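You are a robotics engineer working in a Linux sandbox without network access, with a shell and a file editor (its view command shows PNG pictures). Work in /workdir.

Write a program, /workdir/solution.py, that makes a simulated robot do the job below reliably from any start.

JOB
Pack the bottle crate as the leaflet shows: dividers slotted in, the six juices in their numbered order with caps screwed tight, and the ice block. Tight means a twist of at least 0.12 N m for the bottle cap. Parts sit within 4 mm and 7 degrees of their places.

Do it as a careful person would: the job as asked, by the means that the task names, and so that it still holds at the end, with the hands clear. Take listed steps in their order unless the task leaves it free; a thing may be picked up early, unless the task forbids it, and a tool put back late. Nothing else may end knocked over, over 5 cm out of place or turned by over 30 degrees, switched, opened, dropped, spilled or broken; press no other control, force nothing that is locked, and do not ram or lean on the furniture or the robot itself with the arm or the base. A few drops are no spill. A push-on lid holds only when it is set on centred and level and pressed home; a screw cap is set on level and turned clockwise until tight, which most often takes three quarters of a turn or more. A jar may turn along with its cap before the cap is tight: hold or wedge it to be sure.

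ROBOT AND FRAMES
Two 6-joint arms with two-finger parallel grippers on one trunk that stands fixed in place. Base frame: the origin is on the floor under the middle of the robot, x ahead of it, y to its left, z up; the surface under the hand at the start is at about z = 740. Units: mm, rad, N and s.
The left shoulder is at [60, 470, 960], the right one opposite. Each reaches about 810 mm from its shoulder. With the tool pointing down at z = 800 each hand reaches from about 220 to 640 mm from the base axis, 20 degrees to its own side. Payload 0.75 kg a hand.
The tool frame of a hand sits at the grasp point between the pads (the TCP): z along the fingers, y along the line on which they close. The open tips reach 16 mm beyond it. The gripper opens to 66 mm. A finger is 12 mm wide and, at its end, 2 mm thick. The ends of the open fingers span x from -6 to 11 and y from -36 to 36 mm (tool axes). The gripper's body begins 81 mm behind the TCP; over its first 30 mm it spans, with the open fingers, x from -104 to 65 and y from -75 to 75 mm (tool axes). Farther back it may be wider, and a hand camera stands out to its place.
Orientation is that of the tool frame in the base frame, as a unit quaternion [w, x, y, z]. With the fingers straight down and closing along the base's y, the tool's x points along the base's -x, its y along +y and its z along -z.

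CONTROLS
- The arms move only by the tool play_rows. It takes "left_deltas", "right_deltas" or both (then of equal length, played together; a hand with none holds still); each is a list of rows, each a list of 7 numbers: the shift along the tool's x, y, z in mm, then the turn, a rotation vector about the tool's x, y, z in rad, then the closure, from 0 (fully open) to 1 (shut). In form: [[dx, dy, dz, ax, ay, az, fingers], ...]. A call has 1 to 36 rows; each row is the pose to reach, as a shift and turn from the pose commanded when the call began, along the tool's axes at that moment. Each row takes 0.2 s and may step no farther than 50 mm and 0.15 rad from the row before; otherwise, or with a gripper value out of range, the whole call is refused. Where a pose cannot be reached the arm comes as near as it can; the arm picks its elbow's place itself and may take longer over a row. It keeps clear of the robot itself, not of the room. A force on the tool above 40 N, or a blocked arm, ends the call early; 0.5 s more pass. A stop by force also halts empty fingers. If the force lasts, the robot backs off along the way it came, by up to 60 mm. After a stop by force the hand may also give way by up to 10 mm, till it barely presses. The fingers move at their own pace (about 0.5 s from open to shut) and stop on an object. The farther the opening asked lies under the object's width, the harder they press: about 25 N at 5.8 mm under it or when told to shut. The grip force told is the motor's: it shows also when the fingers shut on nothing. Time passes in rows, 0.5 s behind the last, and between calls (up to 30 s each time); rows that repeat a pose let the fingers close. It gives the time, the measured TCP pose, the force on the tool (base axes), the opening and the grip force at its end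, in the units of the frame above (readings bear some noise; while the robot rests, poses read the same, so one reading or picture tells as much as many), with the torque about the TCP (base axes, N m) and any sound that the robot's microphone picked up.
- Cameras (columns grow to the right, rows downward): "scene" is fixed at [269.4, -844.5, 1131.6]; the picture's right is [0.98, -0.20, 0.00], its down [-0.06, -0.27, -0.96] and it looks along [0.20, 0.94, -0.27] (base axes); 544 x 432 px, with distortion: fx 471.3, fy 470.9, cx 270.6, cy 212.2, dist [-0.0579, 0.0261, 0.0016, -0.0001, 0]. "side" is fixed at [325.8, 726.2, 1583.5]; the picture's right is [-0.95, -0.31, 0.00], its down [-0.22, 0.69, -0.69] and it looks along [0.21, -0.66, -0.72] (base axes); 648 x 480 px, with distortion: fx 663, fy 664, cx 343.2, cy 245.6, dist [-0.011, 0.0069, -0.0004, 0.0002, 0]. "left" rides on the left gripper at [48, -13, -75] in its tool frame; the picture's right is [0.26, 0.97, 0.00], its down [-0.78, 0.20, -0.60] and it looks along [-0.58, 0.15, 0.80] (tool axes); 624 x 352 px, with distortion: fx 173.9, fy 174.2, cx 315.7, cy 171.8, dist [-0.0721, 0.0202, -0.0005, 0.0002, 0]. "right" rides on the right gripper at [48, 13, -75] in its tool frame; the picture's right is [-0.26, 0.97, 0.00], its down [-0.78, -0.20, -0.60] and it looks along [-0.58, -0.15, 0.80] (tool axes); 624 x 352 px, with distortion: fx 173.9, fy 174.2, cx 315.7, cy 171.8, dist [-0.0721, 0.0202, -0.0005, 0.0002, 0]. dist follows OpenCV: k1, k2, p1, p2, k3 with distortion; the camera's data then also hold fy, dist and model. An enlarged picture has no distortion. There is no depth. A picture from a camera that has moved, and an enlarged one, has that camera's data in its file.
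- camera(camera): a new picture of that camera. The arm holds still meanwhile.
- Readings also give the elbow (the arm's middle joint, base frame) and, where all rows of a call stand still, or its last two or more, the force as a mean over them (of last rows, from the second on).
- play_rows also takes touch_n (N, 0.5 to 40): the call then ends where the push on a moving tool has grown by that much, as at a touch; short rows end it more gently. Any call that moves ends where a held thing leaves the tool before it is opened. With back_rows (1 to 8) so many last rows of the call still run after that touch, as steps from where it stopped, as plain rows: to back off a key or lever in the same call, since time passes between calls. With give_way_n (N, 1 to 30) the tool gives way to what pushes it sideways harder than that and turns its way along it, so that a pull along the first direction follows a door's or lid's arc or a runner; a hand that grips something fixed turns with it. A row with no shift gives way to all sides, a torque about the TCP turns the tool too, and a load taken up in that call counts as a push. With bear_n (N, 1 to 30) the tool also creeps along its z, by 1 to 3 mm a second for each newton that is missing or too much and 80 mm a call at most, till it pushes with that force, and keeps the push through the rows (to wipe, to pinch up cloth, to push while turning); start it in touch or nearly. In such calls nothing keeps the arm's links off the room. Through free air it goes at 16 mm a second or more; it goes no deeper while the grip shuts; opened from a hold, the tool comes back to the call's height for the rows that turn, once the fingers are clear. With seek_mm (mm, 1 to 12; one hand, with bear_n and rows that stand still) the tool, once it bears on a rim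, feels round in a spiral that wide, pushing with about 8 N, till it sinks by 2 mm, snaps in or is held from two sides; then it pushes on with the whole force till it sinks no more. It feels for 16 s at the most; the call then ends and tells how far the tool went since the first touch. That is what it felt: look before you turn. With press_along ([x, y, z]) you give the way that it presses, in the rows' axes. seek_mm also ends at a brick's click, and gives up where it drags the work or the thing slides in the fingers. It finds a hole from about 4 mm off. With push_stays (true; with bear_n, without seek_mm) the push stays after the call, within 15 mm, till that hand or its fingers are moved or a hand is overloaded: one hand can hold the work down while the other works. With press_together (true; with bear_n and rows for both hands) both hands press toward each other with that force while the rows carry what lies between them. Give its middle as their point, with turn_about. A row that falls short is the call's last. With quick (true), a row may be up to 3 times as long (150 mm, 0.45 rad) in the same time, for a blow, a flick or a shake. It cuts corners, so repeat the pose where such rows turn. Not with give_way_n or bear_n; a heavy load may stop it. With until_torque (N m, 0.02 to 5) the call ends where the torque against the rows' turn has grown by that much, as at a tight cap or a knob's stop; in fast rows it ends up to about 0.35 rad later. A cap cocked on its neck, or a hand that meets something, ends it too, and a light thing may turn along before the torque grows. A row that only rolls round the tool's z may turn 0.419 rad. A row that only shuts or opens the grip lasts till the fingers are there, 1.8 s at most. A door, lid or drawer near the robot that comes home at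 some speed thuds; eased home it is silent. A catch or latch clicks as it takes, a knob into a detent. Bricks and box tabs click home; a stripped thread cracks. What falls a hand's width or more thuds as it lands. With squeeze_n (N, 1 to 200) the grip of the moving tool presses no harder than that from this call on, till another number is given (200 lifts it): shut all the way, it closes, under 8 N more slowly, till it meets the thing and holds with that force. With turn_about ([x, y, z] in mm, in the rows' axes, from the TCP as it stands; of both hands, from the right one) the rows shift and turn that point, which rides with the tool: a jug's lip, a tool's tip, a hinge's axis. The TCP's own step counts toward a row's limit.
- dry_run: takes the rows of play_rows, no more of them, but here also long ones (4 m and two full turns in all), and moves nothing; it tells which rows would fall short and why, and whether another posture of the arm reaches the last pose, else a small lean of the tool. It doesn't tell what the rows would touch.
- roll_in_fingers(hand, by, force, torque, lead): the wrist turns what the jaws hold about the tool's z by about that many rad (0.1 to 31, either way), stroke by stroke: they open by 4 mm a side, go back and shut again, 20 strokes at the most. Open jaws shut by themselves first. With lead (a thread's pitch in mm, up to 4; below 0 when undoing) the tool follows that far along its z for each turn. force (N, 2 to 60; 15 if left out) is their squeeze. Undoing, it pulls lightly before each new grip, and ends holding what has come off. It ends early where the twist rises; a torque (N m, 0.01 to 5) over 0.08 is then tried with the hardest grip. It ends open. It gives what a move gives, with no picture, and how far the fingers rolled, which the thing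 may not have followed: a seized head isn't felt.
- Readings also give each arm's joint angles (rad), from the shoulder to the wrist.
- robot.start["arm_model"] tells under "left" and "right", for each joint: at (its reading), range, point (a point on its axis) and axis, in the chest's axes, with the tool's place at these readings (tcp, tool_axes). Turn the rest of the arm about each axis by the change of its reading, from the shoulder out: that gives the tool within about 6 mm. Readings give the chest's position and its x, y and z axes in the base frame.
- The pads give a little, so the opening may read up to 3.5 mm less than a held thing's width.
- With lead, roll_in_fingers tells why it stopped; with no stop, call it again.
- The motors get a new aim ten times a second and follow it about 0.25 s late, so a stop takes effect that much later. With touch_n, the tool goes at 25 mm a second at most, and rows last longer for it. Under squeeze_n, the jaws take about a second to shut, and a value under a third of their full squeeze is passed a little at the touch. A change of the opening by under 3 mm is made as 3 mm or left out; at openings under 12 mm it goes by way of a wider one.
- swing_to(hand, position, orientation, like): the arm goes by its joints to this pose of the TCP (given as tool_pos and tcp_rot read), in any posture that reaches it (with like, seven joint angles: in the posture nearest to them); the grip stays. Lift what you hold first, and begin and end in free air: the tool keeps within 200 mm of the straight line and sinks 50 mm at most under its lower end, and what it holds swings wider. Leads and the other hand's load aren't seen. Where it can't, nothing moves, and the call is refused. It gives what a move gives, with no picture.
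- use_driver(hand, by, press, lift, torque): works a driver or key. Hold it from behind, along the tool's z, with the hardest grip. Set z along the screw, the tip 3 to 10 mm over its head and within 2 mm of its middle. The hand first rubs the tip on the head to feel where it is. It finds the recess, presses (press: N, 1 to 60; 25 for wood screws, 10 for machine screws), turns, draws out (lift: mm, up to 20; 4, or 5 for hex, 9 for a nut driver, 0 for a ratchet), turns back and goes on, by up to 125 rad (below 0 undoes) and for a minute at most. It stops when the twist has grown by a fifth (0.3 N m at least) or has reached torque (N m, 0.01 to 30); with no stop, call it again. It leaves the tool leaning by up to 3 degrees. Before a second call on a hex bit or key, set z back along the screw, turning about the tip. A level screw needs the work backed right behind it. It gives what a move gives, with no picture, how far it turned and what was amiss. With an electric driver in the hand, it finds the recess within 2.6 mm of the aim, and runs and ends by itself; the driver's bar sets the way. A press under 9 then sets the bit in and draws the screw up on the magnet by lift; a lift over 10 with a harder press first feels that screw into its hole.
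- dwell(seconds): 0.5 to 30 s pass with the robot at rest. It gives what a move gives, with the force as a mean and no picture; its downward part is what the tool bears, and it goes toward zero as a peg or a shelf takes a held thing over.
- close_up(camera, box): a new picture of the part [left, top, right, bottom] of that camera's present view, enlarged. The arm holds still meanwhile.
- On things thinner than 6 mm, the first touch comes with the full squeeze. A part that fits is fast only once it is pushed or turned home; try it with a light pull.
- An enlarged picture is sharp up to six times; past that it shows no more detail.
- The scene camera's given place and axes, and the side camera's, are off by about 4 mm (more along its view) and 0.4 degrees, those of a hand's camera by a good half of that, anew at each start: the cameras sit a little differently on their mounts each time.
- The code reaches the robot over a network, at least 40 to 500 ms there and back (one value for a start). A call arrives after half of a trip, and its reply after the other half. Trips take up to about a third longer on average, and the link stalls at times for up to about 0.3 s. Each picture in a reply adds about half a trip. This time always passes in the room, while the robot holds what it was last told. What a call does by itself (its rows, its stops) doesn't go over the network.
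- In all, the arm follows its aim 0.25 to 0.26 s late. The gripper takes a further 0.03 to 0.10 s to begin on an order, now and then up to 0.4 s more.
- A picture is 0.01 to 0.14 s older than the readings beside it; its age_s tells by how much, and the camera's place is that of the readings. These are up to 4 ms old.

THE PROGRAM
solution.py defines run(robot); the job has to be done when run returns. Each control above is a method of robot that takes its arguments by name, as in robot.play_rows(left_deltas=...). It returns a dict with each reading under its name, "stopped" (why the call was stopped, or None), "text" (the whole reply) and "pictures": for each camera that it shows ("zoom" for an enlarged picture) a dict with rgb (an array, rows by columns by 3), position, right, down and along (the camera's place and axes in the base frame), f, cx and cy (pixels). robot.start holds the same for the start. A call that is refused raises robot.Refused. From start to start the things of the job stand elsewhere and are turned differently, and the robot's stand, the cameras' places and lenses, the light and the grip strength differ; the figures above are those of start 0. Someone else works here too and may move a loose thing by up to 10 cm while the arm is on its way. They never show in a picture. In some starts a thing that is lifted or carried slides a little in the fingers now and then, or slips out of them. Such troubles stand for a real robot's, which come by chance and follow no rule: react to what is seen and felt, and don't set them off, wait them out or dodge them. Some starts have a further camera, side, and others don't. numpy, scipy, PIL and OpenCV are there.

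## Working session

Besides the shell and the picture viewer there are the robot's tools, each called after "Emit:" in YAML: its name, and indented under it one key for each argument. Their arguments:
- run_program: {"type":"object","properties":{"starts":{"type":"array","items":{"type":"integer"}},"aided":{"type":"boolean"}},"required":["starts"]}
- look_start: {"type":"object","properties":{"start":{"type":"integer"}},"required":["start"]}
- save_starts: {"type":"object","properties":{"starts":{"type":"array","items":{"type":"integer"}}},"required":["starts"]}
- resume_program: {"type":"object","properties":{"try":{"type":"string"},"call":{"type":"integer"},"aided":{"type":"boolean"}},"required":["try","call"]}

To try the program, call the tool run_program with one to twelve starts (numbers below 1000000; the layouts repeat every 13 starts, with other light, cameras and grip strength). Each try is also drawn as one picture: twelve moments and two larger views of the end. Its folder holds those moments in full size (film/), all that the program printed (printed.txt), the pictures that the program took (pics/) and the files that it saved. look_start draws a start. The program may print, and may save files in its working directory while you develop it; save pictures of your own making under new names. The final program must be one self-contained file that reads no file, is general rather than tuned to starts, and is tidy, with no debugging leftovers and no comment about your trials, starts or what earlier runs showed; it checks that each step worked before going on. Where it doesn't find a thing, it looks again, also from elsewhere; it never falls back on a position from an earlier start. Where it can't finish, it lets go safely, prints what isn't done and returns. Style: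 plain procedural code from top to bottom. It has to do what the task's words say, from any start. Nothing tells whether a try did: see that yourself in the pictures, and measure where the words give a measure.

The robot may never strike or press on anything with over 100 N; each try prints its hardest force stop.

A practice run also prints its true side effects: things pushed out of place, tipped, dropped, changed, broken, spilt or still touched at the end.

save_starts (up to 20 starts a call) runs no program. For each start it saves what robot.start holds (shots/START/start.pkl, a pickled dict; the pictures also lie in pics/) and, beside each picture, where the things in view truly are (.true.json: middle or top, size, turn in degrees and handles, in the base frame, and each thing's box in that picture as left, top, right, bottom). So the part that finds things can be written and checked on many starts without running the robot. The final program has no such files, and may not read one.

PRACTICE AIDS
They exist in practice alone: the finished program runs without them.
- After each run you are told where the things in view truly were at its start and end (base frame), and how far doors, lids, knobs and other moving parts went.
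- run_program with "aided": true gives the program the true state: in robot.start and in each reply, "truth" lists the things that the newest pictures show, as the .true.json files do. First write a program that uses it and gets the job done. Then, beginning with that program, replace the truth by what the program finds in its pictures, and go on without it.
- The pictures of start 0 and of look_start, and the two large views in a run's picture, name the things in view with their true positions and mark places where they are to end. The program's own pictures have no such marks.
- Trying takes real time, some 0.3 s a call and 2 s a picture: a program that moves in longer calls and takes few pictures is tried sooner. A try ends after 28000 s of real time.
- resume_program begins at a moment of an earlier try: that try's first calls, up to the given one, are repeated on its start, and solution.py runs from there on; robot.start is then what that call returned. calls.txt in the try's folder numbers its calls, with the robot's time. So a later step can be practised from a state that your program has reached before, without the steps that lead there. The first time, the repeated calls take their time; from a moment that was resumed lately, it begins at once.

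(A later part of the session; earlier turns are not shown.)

```bash
cd /workdir; wc -l src/*.py; cat src/pz_job.py
```

```text
   157 src/p1_base.py
   170 src/p2_shapes.py
   190 src/p3_fit.py
   212 src/p4_arm.py
   200 src/p5_plan.py
    78 src/p6_calibrate.py
   114 src/p7_find.py
   134 src/p8_survey.py
   222 src/pa_look.py
   166 src/pb_grip.py
   250 src/pc_hands.py
   562 src/pz_job.py
  2455 total
# ---------------------------------------------------------------- the steps of the job

RIM = HEIGHT["crate"] - FLOOR
RISE = {"long": RIM + 8, "short": RIM + 8, "bottle": 138.0, "ice": 142.0, "cap": 142.0}
SEARCH = ((0, 0, 0), (0, 0, 0), (0, 0, 1.3), (0, 0, -1.3), (0, 1.2, 0), (0, -1.2, 0), (1.2, 0, 0), (-1.2, 0, 0))
AIM = {"long": 0.9, "short": 0.9, "bottle": 1.3, "ice": 1.3, "cap": 2.5}


def awkwardness(crate, slack=0.0):
    """How hard a crate in this pose is to pack; None if the hands can't do it."""
    divider_hand = nearest_hand(world["rack"]["T"][:3, 3])
    cells, ice = seat_places(crate, "bottle"), seat_places(crate, "ice")
    slots = [] if all(map(packed, DIVIDERS)) else seat_places(crate, "long") + seat_places(crate, "short")
    if (corners(dict(kind="crate", T=crate))[:, 0].min() < PLATFORM[0] + 35 - slack
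            or any(reach_to(nearest_hand(p), p) > UPRIGHT_REACH - 10 + slack for p in cells + ice)
            or any(reach_to(divider_hand, p) > UPRIGHT_REACH + slack for p in slots)):
        return None
    cost = sum(np.clip((reach_to(nearest_hand(world[name]["T"][:3, 3]), p) - 560) / 120, 0, 1.2) ** 2 for name, p in zip(BOTTLES, cells))
    able = {hand: sum(reach_to(hand, p) < UPRIGHT_REACH - 10 for p in cells) for hand in SIDE}
    return cost + 2 * sum(max(sum(nearest_hand(world[name]["T"][:3, 3]) == hand for name in CAPS) - able[hand], 0) for hand in SIDE)


def clear_and_slide(name, handle, options):
    """Slide a thing to the best of the goals, after setting aside what is in the way."""

    def examine(option):
        near = obstacles(swept(name, option["goal"]), around(name), 12)
        return None if near is None or gap_to_clutter(swept(name, option["goal"])) < 10 else 1.5 * len(near)

    for option in itertools.islice(best_first(options, examine), 15):
        goal = option["goal"]
        plan = with_room(name, lambda: plan_slide(name, handle, goal), goal if name == "crate" else world["crate"]["T"])
        if plan:
            return slide_thing(plan)
    raise Trouble(f"the {name} can't be brought within reach")


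def bring_crate_near():
    start = level(world["crate"]["T"])
    if awkwardness(start, 15 if packed("long") else 10) is not None:
        return
    options = []
    for x, y, _ in table_grid((380, 0), (100, 200), 20):
        for turn in np.radians([0, -15, 15, -30, 30, -45, 45, -60, 60]):
            goal = upright(x, y, TABLE, yaw_of(start) + turn)
            cost = awkwardness(goal)
            if cost is not None:
                options.append(dict(goal=goal, cost=cost + abs(turn) + norm(goal[:3, 3] - start[:3, 3]) / 200))
    clear_and_slide("crate", "crate", options)


def seats_for(name, seat):
    turns = {"bottle": 4, "cap": 12}.get(world[name]["kind"], 2)
    return [seat @ upright(0, 0, 0, 2 * PI * k / turns) for k in range(turns)]


def bring_rack_near():
    """Slide the rack till the dividers in it can be taken with the fingers square on them."""
    start, hand = level(world["rack"]["T"]), nearest_hand(world["rack"]["T"][:3, 3])
    inside = [thing for thing in world.values() if thing.get("base") == "rack"]
    world["rack"].setdefault("home", start)
    options = []
    for x, y, _ in table_grid(start[:2, 3], (180, 180), 12):
        for turn in np.radians([0, -12, 12, -24, 24]):
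            goal = upright(x, y, TABLE, yaw_of(start) + turn)
            far = goal @ max(inside, key=lambda thing: reach_to(hand, thing["T"][:3, 3]))["seat"]
            if 520 < reach_to(hand, far[:3, 3]) < 670:
                leans = [lean for lean in LEANS[:3] for heading in (0, PI)
                         if reach_to(hand, wrist_of(far @ pinch((0, 0, 48), heading, lean))) < REACH - 22]
                if leans:
                    options.append(dict(goal=goal, cost=norm(goal[:3, 3] - start[:3, 3]) / 60 + abs(turn) + 2 * leans[0]))
    clear_and_slide("rack", min(inside, key=lambda thing: reach_to(hand, thing["T"][:3, 3]))["name"], options)


def rack_displacement():
    """How far the rack stands from where it was taken, as a share of what is still tidy."""
    now, home = level(world["rack"]["T"]), world["rack"].get("home", level(world["rack"]["T"]))
    return max(norm(now[:3, 3] - home[:3, 3]) / 44, angle_between(now, home) / (26 * DEG))


def return_rack():
    for _ in range(2):
        rack, away = world["rack"], rack_displacement()
        plans = (plan_slide("rack", "rack", between(rack["home"], level(rack["T"]), share / away)) for share in (0.2, 0.45, 0.7, 0.85) if away > 1)
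        plan = next((plan for plan in plans if plan and not plan["obstacles"]), None)
        if plan:
            slide_thing(plan)


# ---------------------------------------------------------------- putting things in

def seat_pose(hand, base, seat):
    """Where the held thing is to be; a cap keeps the turn about its axis that it has."""
    T, held = world[base]["T"] @ seat, held_things()[0]
    return T @ upright(0, 0, 0, yaw_of(inv(T) @ held["T"])) if held["kind"] == "cap" else T


def off_seat(hand, base, seat):
    return inv(seat_pose(hand, base, seat)) @ held_things()[0]["T"]


def hold_at(hand, base, seat):
    return tool_for(hand, seat_pose(hand, base, seat))


def check_held(hand, base):
    for _ in range(2):
        if measure_held(hand, True, None if base == "crate" else base):
            return
        carry(hand, raised(tool(hand), 6), 6)
    raise Trouble(f"the {arms[hand]['held']} was not seen in the fingers")


def line_up(hand, base, seat, within):
    """Hold the thing at this seat in the air, by what both cameras see."""
    for _ in range(4):
        check_held(hand, base)
        D = off_seat(hand, base, seat)
        foot = corners(dict(held_things()[0], T=np.eye(4)))[::2]
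        error = np.abs(apply(D, foot) - foot).max(0)
        trace("line up", D[:3, 3], rotvec(D) / DEG)  #DBG
        if error[:2].max() < within and error[2] < 2 + within and angle_between(D, np.eye(4)) < within * 1.5 * DEG:
            return
        goal = hold_at(hand, base, seat)
        carry(hand, goal, 8)
        settle(hand, goal, 0.5 * within, 2)


def lower(hand, base, seat, step):
    """Bring the held thing to the seat; tells how far it stays above it."""
    goal = hold_at(hand, base, seat)
    carry(hand, goal, step, False)
    trace("lowered", seat[2, 3], tool(hand)[:3, 3] - goal[:3, 3], link["now"][hand + "_contact_force"])  #DBG
    return tool(hand)[2, 3] - goal[2, 3]


def ease_in(hand, seat, drop):
    """Lower the held thing from the rim to its seat in short steps; tells whether nothing held it up."""
    if lower(hand, "crate", raised(seat, RIM - 13), 5) > 4:
        return False
    check_held(hand, "crate")
    foot = corners(dict(held_things()[0], T=off_seat(hand, "crate", raised(seat, RIM - 13))))[::2]
    trace("entered", foot[:, 2].max(), foot.mean(0))  #DBG
    if foot[:, 2].max() > 5:
        return False
    arms[hand]["plan"]["entered"] = True
    heights = np.linspace(RIM - 13, drop - 2, 4 if drop else 5)[1:]
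    return all(lower(hand, "crate", raised(seat, height), 6) < 5 + max(2 - height, 0) / 2 for height in heights)


def enter(hand, seat, drop):
    """Line the held thing up over its seat in the crate and ease it in; where it catches, try a little to each side."""
    kind = world[arms[hand]["held"]]["kind"]
    for x, y, turn in SEARCH:
        aim = seat @ upright(x, y, 0, turn * DEG)
        arms[hand]["plan"]["entered"] = False
        line_up(hand, "crate", raised(aim, RIM + 8), AIM[kind])
        if ease_in(hand, aim, drop):
            return
        trace("CAUGHT")  #DBG
        carry(hand, within_reach(hand, raised(tool(hand), RIM + 12 - off_seat(hand, "crate", seat)[2, 3])), 8, False)
    raise Trouble(f"the {arms[hand]['held']} does not go in")


def seat_error(hand, name, seat):
    """How a thing that was let go in the crate lies in the frame of its seat; None if it is not seen there."""
    thing = dict(world[name], slack=(2, 2, 6, 0.05, 0.05, 0.1))
    points = THING_BALLS[thing["kind"]][::2, :3]
    views = look_into_crate(hand, apply(thing["T"], points[points[:, 2] > 50]))
    guesses = [world["crate"]["T"] @ raised(seat, z) for z in (0, 6, 12)]
    thing = best_fit(views, thing, guesses, in_the_way(name), ((6, 5, 4, 3, 2.5),))
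    refine_together(views, [thing])
    D = inv(world["crate"]["T"] @ seat) @ thing["T"]
    trace("seated", name, len(views), D[:3, 3], rotvec(D) / DEG, thing["score"], thing["count"], thing["spread"][:3], truth_error(thing))  #DBG
    return D if thing["score"] > 0.8 * GOOD[thing["kind"]] else None


def plan_into_crate(name, seat):
    kind = world[name]["kind"]
    plan = plan_move(name, seats_for(name, world["crate"]["T"] @ seat), RISE[kind], max_drop=24 if kind == "ice" else 0)
    return plan and dict(plan, seat=inv(world["crate"]["T"]) @ plan["goal"])


def note_packed(name, seat):
    world[name].update(base="crate", seat=seat)
    put_down(name, world["crate"]["T"] @ seat)


def press_home(hand, name, seat, error):
    """Push a divider or the ice block down with the shut fingers, near its higher end."""
    kind = world[name]["kind"]
    top = world["crate"]["T"] @ seat @ shift(-math.copysign(0.25 * HALF_LENGTH[kind], error[0, 2]), 0, HEIGHT[kind])
    things, rise = others_than(name), error[2, 3] + 15
    for lean, heading in itertools.product(LEANS[:3], np.radians([90, 270, 0, 180])):
        goal = top @ tool_at((0, 0, 0), heading, lean) @ shift(-FINGER_X, 0, -TIP)
        if strain(hand, (goal, raised(goal, rise + 45))) is not None and gap_to_things(coming_to(hand, goal, 0), things) > 1.5:
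            set_fingers(hand, 0)
            travel(hand, raised(goal, rise + 45))
            slide(hand, raised(goal, rise), 15)
            settle(hand, raised(goal, rise))
            slide(hand, raised(goal, -6), 4, False)
            slide(hand, raised(goal, rise + 45), 15)
            set_fingers(hand, OPENING)
            return


def put_in_crate(plan):
    name, hand, seat = plan["name"], plan["hand"], plan["seat"]
    kind = world[name]["kind"]
    travel(hand, hold_at(hand, "crate", raised(seat, RISE[kind])))
    if RISE[kind] > RIM + 8:
        line_up(hand, "crate", raised(seat, RISE[kind]), 4.0)
        lower(hand, "crate", raised(seat, RIM + 8), 15)
    enter(hand, seat, plan["drop"])
    note_packed(let_go(hand, 6 if plan["drop"] else 10), seat)
    set_fingers(hand, OPENING)
    for _ in range(2):
        error = seat_error(hand, name, seat)
        if error is None or kind == "bottle" or error[2, 3] + HALF_LENGTH[kind] * abs(error[0, 2]) < 3.5:
            break
        trace("PRESS HOME", name)  #DBG
        press_home(hand, name, seat, error)


# ---------------------------------------------------------------- screwing caps on

CAP_ON, CAP_TIGHT, CAP_HOLD = 119.0, 115.5, 19.0
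LEAD, THREAD = 0.47, 7.5
PRESS = 3.0
ROLL = 2.65
WRIST_STIFFNESS = 8.5
TIGHT = 0.28
WEDGED = 19.5 * DEG
HOOK = 18 * DEG


def roll_of(hand):
    """The wrist's angle, clockwise from above."""
    return -SIDE[hand] * joints(hand)[5]


def twist(hand, angle, sink=0.0):
    """Push the tool so far down, then turn it clockwise; tells the torque against it."""
    aim = arms[hand]["aim"] @ shift(0, 0, sink)
    steps = int(abs(angle) / 0.39) + 1
    stopped = play(hand, ([aim] if sink else []) + [aim @ upright(0, 0, 0, angle * min(i + 1, steps) / steps) for i in range(steps + 1)])
    if stopped:
        raise Trouble(f"the {hand} hand was stopped while turning: {stopped}")
    lag = -SIDE[hand] * (inverse(hand, arms[hand]["aim"], np.inf)[5] - link["now"][hand + "_joint angles"][6])
    return (WRIST_STIFFNESS * lag + link["now"][hand + "_moment"][2]) / 2


def over_cap(hand, bottle, turned):
    """The tool's pose over the middle of the bottle's cell, at the height of a cap that was turned so far."""
    height = max(CAP_ON - LEAD * turned, CAP_TIGHT) + CAP_HOLD
    return tool_at(apply(world["crate"]["T"], (*CELLS[BOTTLES.index(bottle) + 1], FLOOR + height)), yaw_of(tool(hand) @ pose(rot_y(PI))))


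def regrip(hand, bottle, turned):
    """With the fingers open round the cap, wind the wrist back and grip it."""
    set_fingers(hand, THICKNESS["cap"] + 12)
    settle(hand, over_cap(hand, bottle, turned), 2.0, 2)
    twist(hand, -ROLL - roll_of(hand))
    settle(hand, over_cap(hand, bottle, turned), 1.0)
    trace("centred", tool(hand)[:3, 3] - over_cap(hand, bottle, turned)[:3, 3])  #DBG
    take_hold(hand, cap_of(bottle), THICKNESS["cap"])


def tighten(hand, bottle, turned):
    """Turn the cap till it is tight; tells by how much, or None if it never gets tight."""
    torques = [0.0]
    for _ in range(60):
        step = 0.1 if torques[-1] > 0.13 else 0.3 if 6.2 < turned < 12 else 1.05 if turned < 6.2 else 0.6
        if roll_of(hand) + step > ROLL + 0.1 or (turned < 6.2 and roll_of(hand) > ROLL - 0.6):
            regrip(hand, bottle, turned)
        torques.append(twist(hand, step, LEAD * step * (turned < THREAD)))
        turned += step
        if torques[-1] > TIGHT or min(torques[-4:]) > 0.19:
            trace("tight", turned, np.round(torques, 2).tolist(), "z", tool(hand)[2, 3], link["now"][hand + "_contact_force"])  #DBG
            return turned
    return None


def straighten(hand):
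    """A bottle turns along with its cap till it wedges in its cell; turn it back. Tells whether the cap stayed tight."""
    square = roll_of(hand) - WEDGED
    torques = twist(hand, -0.5 * WEDGED - 0.04), twist(hand, square - roll_of(hand))
    trace("straighten", np.round(torques, 2).tolist())  #DBG
    return min(torques) > -0.13


def cap_height(hand, bottle):
    """How high the cap sits on its bottle, as the cameras show it; None if they don't."""
    cap = dict(world[cap_of(bottle)], slack=(2, 2, 3, 0.01, 0.01, 0.01))
    views = look_into_crate(hand, apply(world[bottle]["T"], np.vstack([ring(24, (70, 90)), ring(CAP_RADIUS, (115, 135))])))
    standing = fit_standing(views, bottle, np.radians([0, -10, 10]))
    cap = best_fit(views, cap, [raised(standing["T"], CAP_TIGHT + z) for z in (0, 3)], in_the_way(cap["name"]), ((6, 5, 4, 3, 2.5),))
    refine_together(views, [standing, cap])
    height = (inv(standing["T"]) @ cap["T"])[2, 3]
    trace("capped", bottle, len(views), height, cap["score"], standing["score"], truth_error(cap), truth_error(standing), truth_error(world["crate"]))  #DBG
    return height if cap["score"] > 0.8 * GOOD["cap"] and standing["score"] > 0.8 * GOOD["bottle"] else None


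def plan_cap(bottle, cap, hand):
    return plan_move(cap, seats_for(cap, raised(level(world[bottle]["T"], TABLE + FLOOR), CAP_ON)), 35, max_lean=0.01, hands=[hand])


def hook_over(hand, bottle):
    """Tip the cap, catch the neck with its low edge, level it about that edge and press it down."""
    top = seat_pose(hand, bottle, shift(0, 0, HEIGHT["bottle"]))
    low = top[:3, :3].T @ tool(hand)[:3, 1] * (1, 1, 0)
    low *= math.copysign(1 / norm(low), top[:3, :3] @ low @ (SHOULDER[hand] - top[:3, 3]))
    axis = cross(np.array([0, 0, 1.0]), low)

    def edge_at(out, z, tilt):
        return tool_for(hand, top @ pose(rot(tilt * axis), (NECK_RADIUS + 1 + out) * low + (0, 0, z)) @ shift(*-(NECK_RADIUS + 1) * low))

    stages = [edge_at(4, 5, HOOK), edge_at(3.5, -3, HOOK), edge_at(-2.5, -4.5, HOOK), edge_at(-3.5, -6, 0.7 * HOOK), edge_at(-3, -7, 0.2 * HOOK),
              edge_at(0, CAP_ON - HEIGHT["bottle"] - PRESS, 0)]
    carry(hand, stages[0], 8)
    settle(hand, stages[0], 1.0, 2)
    for stage in stages[1:]:
        carry(hand, stage, 3, False)
        trace("stage", tool(hand)[:3, 3] - stage[:3, 3], "low", top[:3, :3] @ low)  #DBG
    trace("hooked", tool(hand)[:3, 3] - stages[-1][:3, 3], link["now"][hand + "_contact_force"])  #DBG
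    if not measure_held(hand, True, bottle):
        return tool(hand)[2, 3] - stages[-1][2, 3] < PRESS + 2
    D = off_seat(hand, bottle, shift(0, 0, CAP_ON))
    trace("sits", D[:3, 3], tilt_of(D) / DEG)  #DBG
    return D[2, 3] < 4 and tilt_of(D) < 9 * DEG and norm(D[:2, 3]) < 6


def wound_back(hand, T):
    """The tool's pose T, rolled so that the wrist has all its clockwise turn ahead."""
    return T @ upright(0, 0, 0, -ROLL + SIDE[hand] * inverse(hand, T, np.inf)[5])


def set_cap_on(plan, bottle):
    hand, cap, seat = plan["hand"], plan["name"], shift(0, 0, CAP_ON)
    pick(plan)
    travel(hand, wound_back(hand, tool_for(hand, raised(plan["goal"], 30))))
    line_up(hand, bottle, raised(seat, 22), AIM["cap"])
    if not hook_over(hand, bottle):
        raise Trouble(f"the cap did not go on the {bottle}")
    arms[hand].update(held=None, grip=None)
    world[cap].update(base=bottle, seat=seat, T=world[bottle]["T"] @ seat, turned=0.6)
    twist(hand, 0.6)
    slide(hand, over_cap(hand, bottle, 2.0), free=False)


def grip_cap(hand, bottle, turned):
    """Come down on a cap that sits on its bottle and grip it."""
    set_fingers(hand, THICKNESS["cap"] + 12)
    slide(hand, over_cap(hand, bottle, turned), 10)
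    regrip(hand, bottle, turned)


def screw_tight(hand, bottle):
    """Screw down the cap that the hand grips and leave the bottle square in its cell; in doubt, grip and try it again."""
    cap = world[cap_of(bottle)]
    for attempt in range(3):
        turned = tighten(hand, bottle, cap["turned"])
        if turned is None:
            raise Trouble(f"the cap of the {bottle} does not get tight")
        sure = straighten(hand) and (turned > THREAD or turned < cap["turned"] + 1.2)
        cap.update(turned=turned, seat=shift(0, 0, CAP_TIGHT), T=raised(world[bottle]["T"], CAP_TIGHT))
        set_fingers(hand, THICKNESS["cap"] + 12)
        settle(hand, over_cap(hand, bottle, turned), 2.5, 1)
        slide(hand, within_reach(hand, raised(tool(hand), 45)), 15)
        set_fingers(hand, OPENING)
        height = cap_height(hand, bottle)
        if attempt == 2 or (sure and (attempt or (height is not None and height < CAP_TIGHT + 3))):
            break
        trace("RETIGHTEN", sure, height)  #DBG
        grip_cap(hand, bottle, turned)
    cap["tight"] = True


def go_back_to_cap(bottle):
    """Finish a cap that was set on but not seen to be tight."""
    hand, cap = nearest_hand(world[bottle]["T"][:3, 3]), world[cap_of(bottle)]
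    travel(hand, wound_back(hand, tool_at(apply(cap["T"], (0, 0, CAP_HOLD + 45)))))
    look_into_crate(hand, corners(cap))
    grip_cap(hand, bottle, cap["turned"])
    screw_tight(hand, bottle)


# ---------------------------------------------------------------- the job

def packed(name):
    return world.get(name, {}).get("base") == "crate"


def cap_of(bottle):
    return next((name for name, thing in world.items() if thing.get("base") == bottle), None)


def capped(bottle):
    return world.get(cap_of(bottle), {}).get("tight", False)


def take_for_crate(name, seat):
    """Pick a thing up for its seat; if no hand can do both in one go, bring the thing nearer first."""
    for last_try in (False, False, True):
        plan = with_room(name, lambda: plan_into_crate(name, seat), world["crate"]["T"])
        if plan or last_try:
            break
        if world[name].get("base") == "rack":
            bring_rack_near()
        else:
            set_aside(name, users_of(name, world["crate"]["T"]), world["crate"]["T"])
    if plan is None:
        raise Trouble(f"no hand can put the {name} in")
    pick(plan)
    return plan


def pack(name, seat):
    if not packed(name):
        put_in_crate(next((arm["plan"] for arm in arms.values() if arm["held"] == name), None) or take_for_crate(name, seat))
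        checkpoint(name)  #DBG


def upright_hands(name):
    """The hands that reach a thing with their fingers straight down."""
    place, reach = world[name]["T"][:3, 3], UPRIGHT_REACH + 12 * (name in CAPS)
    return [hand for hand in SIDE if reach_to(hand, place) < reach] or [nearest_hand(place)]


def cap_next_bottle():
    """Cap the bottle and take the cap that leave the most choice for the rest."""

    def effort(choice):
        bottle, cap, hand = choice
        far = reach_to(hand, world[cap]["T"][:3, 3])
        return (5 * (far > UPRIGHT_REACH + 12) + 5 * (hand not in upright_hands(cap))
                + len(upright_hands(bottle)) + 0.5 * len(upright_hands(cap)) + far / 1000)

    choices = sorted(((bottle, cap, hand) for bottle in BOTTLES if not cap_of(bottle) for hand in upright_hands(bottle)
                      for cap in CAPS if not world[cap].get("base")), key=effort)
    plans = ((plan_cap(*choice), choice) for choice in choices if effort(choice) < 5)
    bottle, cap, hand = next((choice for plan, choice in plans if plan and not plan["obstacles"]), choices[0])
    for last_try in (False, False, True):
        plan = with_room(cap, lambda: plan_cap(bottle, cap, hand), world["crate"]["T"])
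        if plan or last_try:
            break
        set_aside(cap, [hand], world["crate"]["T"])
    if plan is None:
        raise Trouble(f"no hand can cap the {bottle}")
    set_cap_on(plan, bottle)
    screw_tight(hand, bottle)
    checkpoint(cap)  #DBG


def pack_crate():
    """All the steps that are not done yet, in the leaflet's order."""
    bring_crate_near()
    free_the_shut_in(world["crate"]["T"])
    for name, seat in zip(DIVIDERS, SEATS["long"] + SEATS["short"]):
        pack(name, seat)
    for name, (x, y) in zip(BOTTLES, CELLS.values()):
        pack(name, shift(x, y, FLOOR))
    while not all(map(capped, BOTTLES)):
        loose = next((bottle for bottle in BOTTLES if cap_of(bottle) and not capped(bottle)), None)
        if loose:
            go_back_to_cap(loose)
        else:
            cap_next_bottle()
    pack("ice", SEATS["ice"][0])
    return_rack()


# ---------------------------------------------------------------- setbacks and the end

SETBACKS = 12


def back_off(hand):
    """Take a hand clear of the things: upward with what it holds, else with opened fingers."""
    arm = arms[hand]
    if arm["held"] and not still_holds(hand):
        world[arm["held"]]["lost"] = arm["plan"]
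        arm.update(held=None, grip=None)
    if arm["held"]:
        foot = corners(held_things()[0])[:, 2].min()
        over_crate = gap_to_things(moved_balls(held_things()[0]["T"], THING_BALLS[held_things()[0]["kind"]]) * (1, 1, 0, 0) + (0, 0, TABLE, 0),
                                   [world["crate"]]) < 10
        clear = TABLE + (FLOOR + RISE[held_things()[0]["kind"]] if over_crate else LIFT)
        if foot < clear:
            slide(hand, within_reach(hand, raised(tool(hand), clear - foot)), 10)
        return
    if tool(hand)[2, 3] < TABLE + 180:
        set_fingers(hand, width(hand) + 10)
        slide(hand, within_reach(hand, backed(tool(hand))), 15)
    set_fingers(hand, OPENING)


def put_back(hand):
    """Stand what the hand holds where it was taken, or else on the nearest free spot."""
    arm, origin = arms[hand], arms[hand]["plan"]["origin"]
    name, kind = arm["held"], world[arm["held"]]["kind"]
    if name in CAPS:
        arm["grip"] = arm["plan"]["grip"]["T"]
    spots = sorted(table_grid(origin[:2, 3], (240, 240), 24), key=lambda spot: norm(spot - origin[:3, 3]))[1:]
    for goal in [origin] + [upright(*spot, yaw_of(origin)) for spot in spots]:
        G, balls = tool_for(hand, goal), moved_balls(goal, THING_BALLS[kind])
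        if strain(hand, (raised(G, -2), raised(G, 25))) is None or too_heavy(hand, shift(*0.03 * (SHOULDER[hand] - G[:3, 3])) @ G, name):
            continue
        free = goal is origin or min(gap_to_things(np.vstack([balls, coming_to(hand, G, OPENING)]), others_than()), gap_to_clutter(balls)) > 15
        if free and find_way(hand, joints(hand), raised(G, 25), loaded_fingers(width(hand), kind, arm["grip"]), others_than()):
            set_down(hand, goal)
            set_fingers(hand, OPENING)
            return
    raise Trouble(f"there is no spot for the {name}")


def recover():
    """Free the hands, but for a divider that can't be stood on the table, and find all things anew."""
    for hand in SIDE:
        back_off(hand)
    for hand, arm in arms.items():
        if arm["held"] and arm["held"] not in DIVIDERS:
            put_back(hand)
    for name in list(world):
        plan = world[name].pop("lost", None)
        if plan and "seat" in plan and plan.get("entered"):
            note_packed(name, plan["seat"])
    look_again()
    checkpoint("recovered")  #DBG


def finish():
    for hand in SIDE:
        try:
            back_off(hand)
            if arms[hand]["held"]:
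                put_back(hand)
            travel(hand, resting_pose(hand))
        except Exception as trouble:
            print(f"The {hand} hand stays where it is: {trouble}.")
    undone = ([f"the {name} is not in the crate" for name in DIVIDERS + BOTTLES + ["ice"] if not packed(name)]
              + [f"the {name} has no tight cap" for name in BOTTLES if not capped(name)]
              + ["the rack is not back in its place"] * ("rack" in world and rack_displacement() > 1.1))
    print("Not done: " + "; ".join(undone) + "." if undone else "The crate is packed.")


def run(robot):
    connect(robot)
    for setback in range(SETBACKS):
        try:
            if "crate" not in world:
                look_round()
                checkpoint("survey")  #DBG
            else:
                recover()
            pack_crate()
            break
        except Exception as trouble:
            print(f"Setback: {trouble}.")
            trace("SETBACK", repr(trouble), [f.name + str(f.lineno) for f in _tb.extract_tb(trouble.__traceback__)][2:])  #DBG
            checkpoint("setback")  #DBG
    finish()
```

```bash
cd /workdir; cat src/pa_look.py
```

```text
# ---------------------------------------------------------------- looking closely
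# A close look places things as the looking hand sees them, so that hand's own errors drop out.

NEARLY_STANDING = (6, 6, 3, 0.01, 0.01, 0.1)
GOOD = {"crate": 0.6, "rack": 0.45, "long": 0.5, "short": 0.5, "bottle": 0.5, "cap": 0.6, "ice": 0.6}


def gone(name):
    return Trouble(f"the {name} is not where it was last seen")


def put_down(name, T):
    """Note a thing's pose; what sits in it or on it goes along."""
    world[name]["T"] = T
    for other in world.values():
        if other.get("base") == name:
            put_down(other["name"], T @ other["seat"])


def best_fit(views, thing, guesses, others, schedules=((12, 9, 6, 4, 3, 2.5), (5, 4, 3, 2.5))):
    """The best of the fits from several guesses; the views stay as they are."""
    best = None
    for T in guesses:
        for reaches in schedules:
            trial = dict(thing, T=T)
            fit([dict(view) for view in views], [trial], others, reaches)
            if best is None or trial["score"] > best["score"]:
                best = trial
            if best["score"] > 0.93:
                return best
    return best


def fixed_view(hand, points, margin):
    view = dict(zoom_on(hand, points, margin), slack=FIXED)
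    gradients(view)
    return view


def held_things():
    for hand, arm in arms.items():
        if arm["held"]:
            world[arm["held"]]["T"] = tool(hand) @ inv(arm["grip"])
    return [world[arm["held"]] for arm in arms.values() if arm["held"]]


def in_the_way(name):
    return others_than(name) + held_things()


def refind(view, name, radius=10.0):
    """A standing thing near its last place, as this view shows it; None if it is not there."""
    start, others = level(world[name]["T"], TABLE + FLOOR * ("base" in world[name])), in_the_way(name)
    thing = dict(world[name], T=start, slack=NEARLY_STANDING)
    turns = [0] if thing["kind"] == "cap" else [-6, 0, 6] if thing["kind"] == "bottle" else [-3, 0, 3]
    guesses = [start] + sweep([view], thing, radius, np.radians(turns), others, 1.0, 3, 2)
    if name in DIVIDERS:
        guesses += [sweep([view], dict(thing, T=start @ pose(rot((lean, 0, 0)))), radius, [0], others, 1.0, 3, 1)[0] for lean in (-0.09, 0.09)]
    fits = [best_fit([view], thing, [T], others) for T in guesses]
    found = max(fits, key=lambda f: f["score"] - 2 * norm(f["T"][:3, 3] - start[:3, 3]) / max(f["count"], 30) * (name == "crate"))
    if name != "crate" or found["score"] < 0.7 or found["count"] < 60:  #DBG
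        trace("refind", name, view["hand"], found["T"], found["score"], found["count"], "moved", found["T"][:3, 3] - thing["T"][:3, 3], truth_error(found))  #DBG
        show("refind " + name, [view], [found], others)  #DBG
    if found["score"] < GOOD[thing["kind"]]:
        return None
    return found if name == "crate" else dict(found, T=upright(*apply(found["T"], (0, 0, 20))[:2], found["T"][2, 3], yaw_of(found["T"])))


def look_at(hand, name):
    """Check from where the hand is that the thing still stands in its place."""
    view = fixed_view(hand, corners(world[name]), 22)
    found = refind(view, name) or refind(view, name, 20.0)
    if found:
        put_down(name, found["T"])
    return found is not None


def view_poses(hand, point, distances, leans):
    """Free poses from which the hand's camera sees the point."""
    outward = math.atan2(*(point - SHOULDER[hand])[1::-1])
    things, fingers = in_the_way(None), finger_balls(OPENING)
    for distance in distances:
        for lean in leans:
            for turn in (0, -0.4, 0.4, -0.8, 0.8, -1.2, 1.2):
                T = looking_at(hand, point, outward + turn, lean, distance)
                q = inverse(hand, T, REACH - 5)
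                if q is not None and q[4] > 0.35 and clearance(hand, q, fingers, things) > 25 and arm_balls(hand, q, fingers)[:, 2].min() > TABLE + 110:
                    yield T, q


def sight_of(hand, q, points):
    """The share of the points that the hand's camera would see at these joint angles."""
    T = camera_pose(hand, q)
    view = dict(rgb=np.empty((216, 384, 0)), f=174.0, c=np.array([192.0, 172.0]), T=T,
                hands=[(inv(arms[hand]["mount"]), finger_blocks(OPENING)), hand_blocks(OTHER[hand], T)])
    return unhidden(view, points, in_the_way(None)).mean()


def watch(hand, points):
    """Bring this hand to where it sees the points and the crate from the side while the other hand works there."""
    busy = coarse_arm(OTHER[hand], joints(OTHER[hand]))
    busy = np.vstack([busy, busy - (0, 0, 70, 0), np.append(apply(tool(OTHER[hand]), (0, 0, -115)), 125)])
    outline_of_crate = apply(world["crate"]["T"], SHARP_EDGES["crate"][::6, :3])
    middle = (2 * points.mean(0) + world["crate"]["T"][:3, 3]) / 3

    def worth(q):
        return (sight_of(hand, q, points) * min(1.0, 5 * sight_of(hand, q, outline_of_crate)) ** 2
                - 2 * (gap_between_arms(coarse_arm(hand, q), busy) < 25))

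    if width(hand) < OPENING - 3:
        set_fingers(hand, OPENING)
    ranked = sorted(((worth(q), T) for T, q in view_poses(hand, middle, (290, 350, 410), (1.05, 0.85))), key=lambda item: -item[0])
    near = norm(camera_pose(hand, joints(hand))[:3, 3] - middle) < 450 and tilt_of(tool(hand)) < PI - 0.7
    if near and worth(joints(hand)) > 0.75 * max([0.1] + [share for share, _ in ranked[:1]]):
        return True
    for share, T in ranked[:6]:
        path = share > 0.05 and find_way(hand, joints(hand), T, finger_balls(OPENING), in_the_way(None))
        if path and all(gap_between_arms(coarse_arm(hand, q), busy) > 10 for q in path[1:]):
            travel(hand, T, polite=False)
            return True
    return False


def look_into_crate(hand, points):
    """This hand's view of the points and the crate and, where it can be had, the other hand's."""
    watched = watch(OTHER[hand], points)
    views = [fixed_view(hand, np.vstack([points, corners(world["crate"])[1::2]]), 10)]
    own = refind(views[0], "crate")
    if own:
        put_down("crate", own["T"])
    if watched:
        side = fixed_view(OTHER[hand], np.vstack([points, corners(world["crate"])]), 10)
        seen = refind(side, "crate")
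        if seen and seen["count"] * seen["score"] > 65:
            views.append(dict(side, T=world["crate"]["T"] @ inv(seen["T"]) @ side["T"], slack=(2, 2, 2, 0.005, 0.005, 0.005)))
    if not own and len(views) < 2:
        raise gone("crate")
    return views


def fit_held(hand, views):
    """The held thing as the views show it, allowing for some sliding in the fingers."""
    held, hold = dict(world[arms[hand]["held"]], slack=LOOSE), views[0]["T"] @ inv(arms[hand]["mount"])
    slips = [(0, 0, 0, 0, 0, 0), (0, 0, 5, 0, 0, 0), (0, 0, -5, 0, 0, 0), (4, 0, 0, 0, 0, 0), (-4, 0, 0, 0, 0, 0), (0, 0, 0, 0, 0.09, 0), (0, 0, 0, 0, -0.09, 0)]
    guesses = [hold @ nudge(inv(arms[hand]["grip"]), np.array(step), np.array([FINGER_X, 0, PAD])) for step in slips]
    free = best_fit(views, held, guesses, others_than())
    if held["kind"] != "cap":
        return free
    untilted = best_fit(views, dict(held, slack=(2, 2, 2, 0.001, 0.001, 0.01)), guesses[:5], others_than())
    return free if free["score"] > untilted["score"] + 0.15 else untilted


def fit_standing(views, name, turns=(0.0,)):
    """A bottle that stands on the crate's floor, as the views show it."""
    seat = upright(*CELLS[BOTTLES.index(name) + 1], FLOOR)
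    guesses = [world["crate"]["T"] @ seat @ upright(0, 0, 0, turn) for turn in turns]
    return best_fit(views, dict(world[name], slack=(2, 2, 0.5, 0.01, 0.01, 0.1)), guesses, in_the_way(name), ((6, 5, 4, 3, 2.5),))


def refine_together(views, things):
    """Fit the things and the crate to all views at once; notes where the crate is."""
    crate = dict(world["crate"], slack=(2, 2, 1, 0.005, 0.005, 0.02))
    fit(views, [crate] + things, in_the_way(None), (4, 3, 2.5, 2.5))
    put_down("crate", crate["T"])
    show("fit " + things[0]["name"], views, [crate] + things, in_the_way(None))  #DBG


def still_holds(hand):
    return width(hand) > 0.5 * THICKNESS[world[arms[hand]["held"]]["kind"]] - 1


def measure_held(hand, over_crate=False, bottle=None):
    """See how the thing sits in the fingers and where the crate, and a bottle in it, lie under it."""
    arm = arms[hand]
    if not still_holds(hand):
        raise Trouble(f"the {arm['held']} slipped out of the fingers")
    points = apply(held_things()[0]["T"], THING_BALLS[held_things()[0]["kind"]][::3, :3])
    if bottle:
        points = np.vstack([points, apply(world[bottle]["T"], NECK_TOP[::2, :3])])
    views = look_into_crate(hand, points) if over_crate else [fixed_view(hand, points, 10)]
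    things = [fit_held(hand, views)] + ([fit_standing(views, bottle)] if bottle else [])
    if over_crate:
        refine_together(views, things)
    held, hold = things[0], views[0]["T"] @ inv(arm["mount"])
    trace("held", held["name"], [round(t["score"], 2) for t in things], len(views), "in hand", (inv(hold) @ held["T"] @ arm["grip"])[:3, 3],  #DBG
          rotvec(inv(hold) @ held["T"] @ arm["grip"]) / DEG, *[truth_error(t) for t in things])  #DBG
    if held["score"] < 0.8 * GOOD[held["kind"]]:
        keep("held", (views, things, in_the_way(None), hold))  #DBG
        return False
    arm["grip"] = inv(held["T"]) @ hold
    if bottle and things[1]["score"] > 0.8 * GOOD["bottle"]:
        world[bottle].update(T=things[1]["T"], seat=inv(world["crate"]["T"]) @ things[1]["T"])
    return True


def find_near(views, name):
    """The crate or the rack with all that it holds, at or round its last place."""
    start, near = level(world[name]["T"]), views_of(views, world[name]["T"])
    parts = [(thing["kind"], inv(start) @ thing["T"]) for thing in world.values() if name in (thing["name"], thing.get("base"))]
    fits = []
    for T in [start] + sweep(near, dict(world[name], T=start), 120, np.radians(np.arange(-45, 46, 5)), step=4.0, parts=parts):
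        put_down(name, T)
        fits.append(dict(world[name], slack=STANDING))
        fit([dict(view) for view in near], fits[-1:], in_the_way(name), (8, 6, 5, 4, 3, 2.5, 2.5))
    best = max(fits, key=lambda found: found["score"] * min(found["count"], 200) ** 0.2 * (1.1 if found is fits[0] else 1))
    trace("find near", name, best["T"], [(round(f["score"], 2), f["count"]) for f in fits], truth_error(best))  #DBG
    put_down(name, level(best["T"]) if best["score"] > GOOD[name] else start)
    return best["score"] > GOOD[name]


def look_again():
    """Forget where the loose things stood, and find them and their holders anew."""
    views = survey_views()
    for name in [thing["name"] for thing in others_than() if is_loose(thing)]:
        del world[name]
    if not find_near(views, "crate"):
        raise gone("crate")
    if "rack" in world:
        find_near(views, "rack")
    find_rest(views)
```

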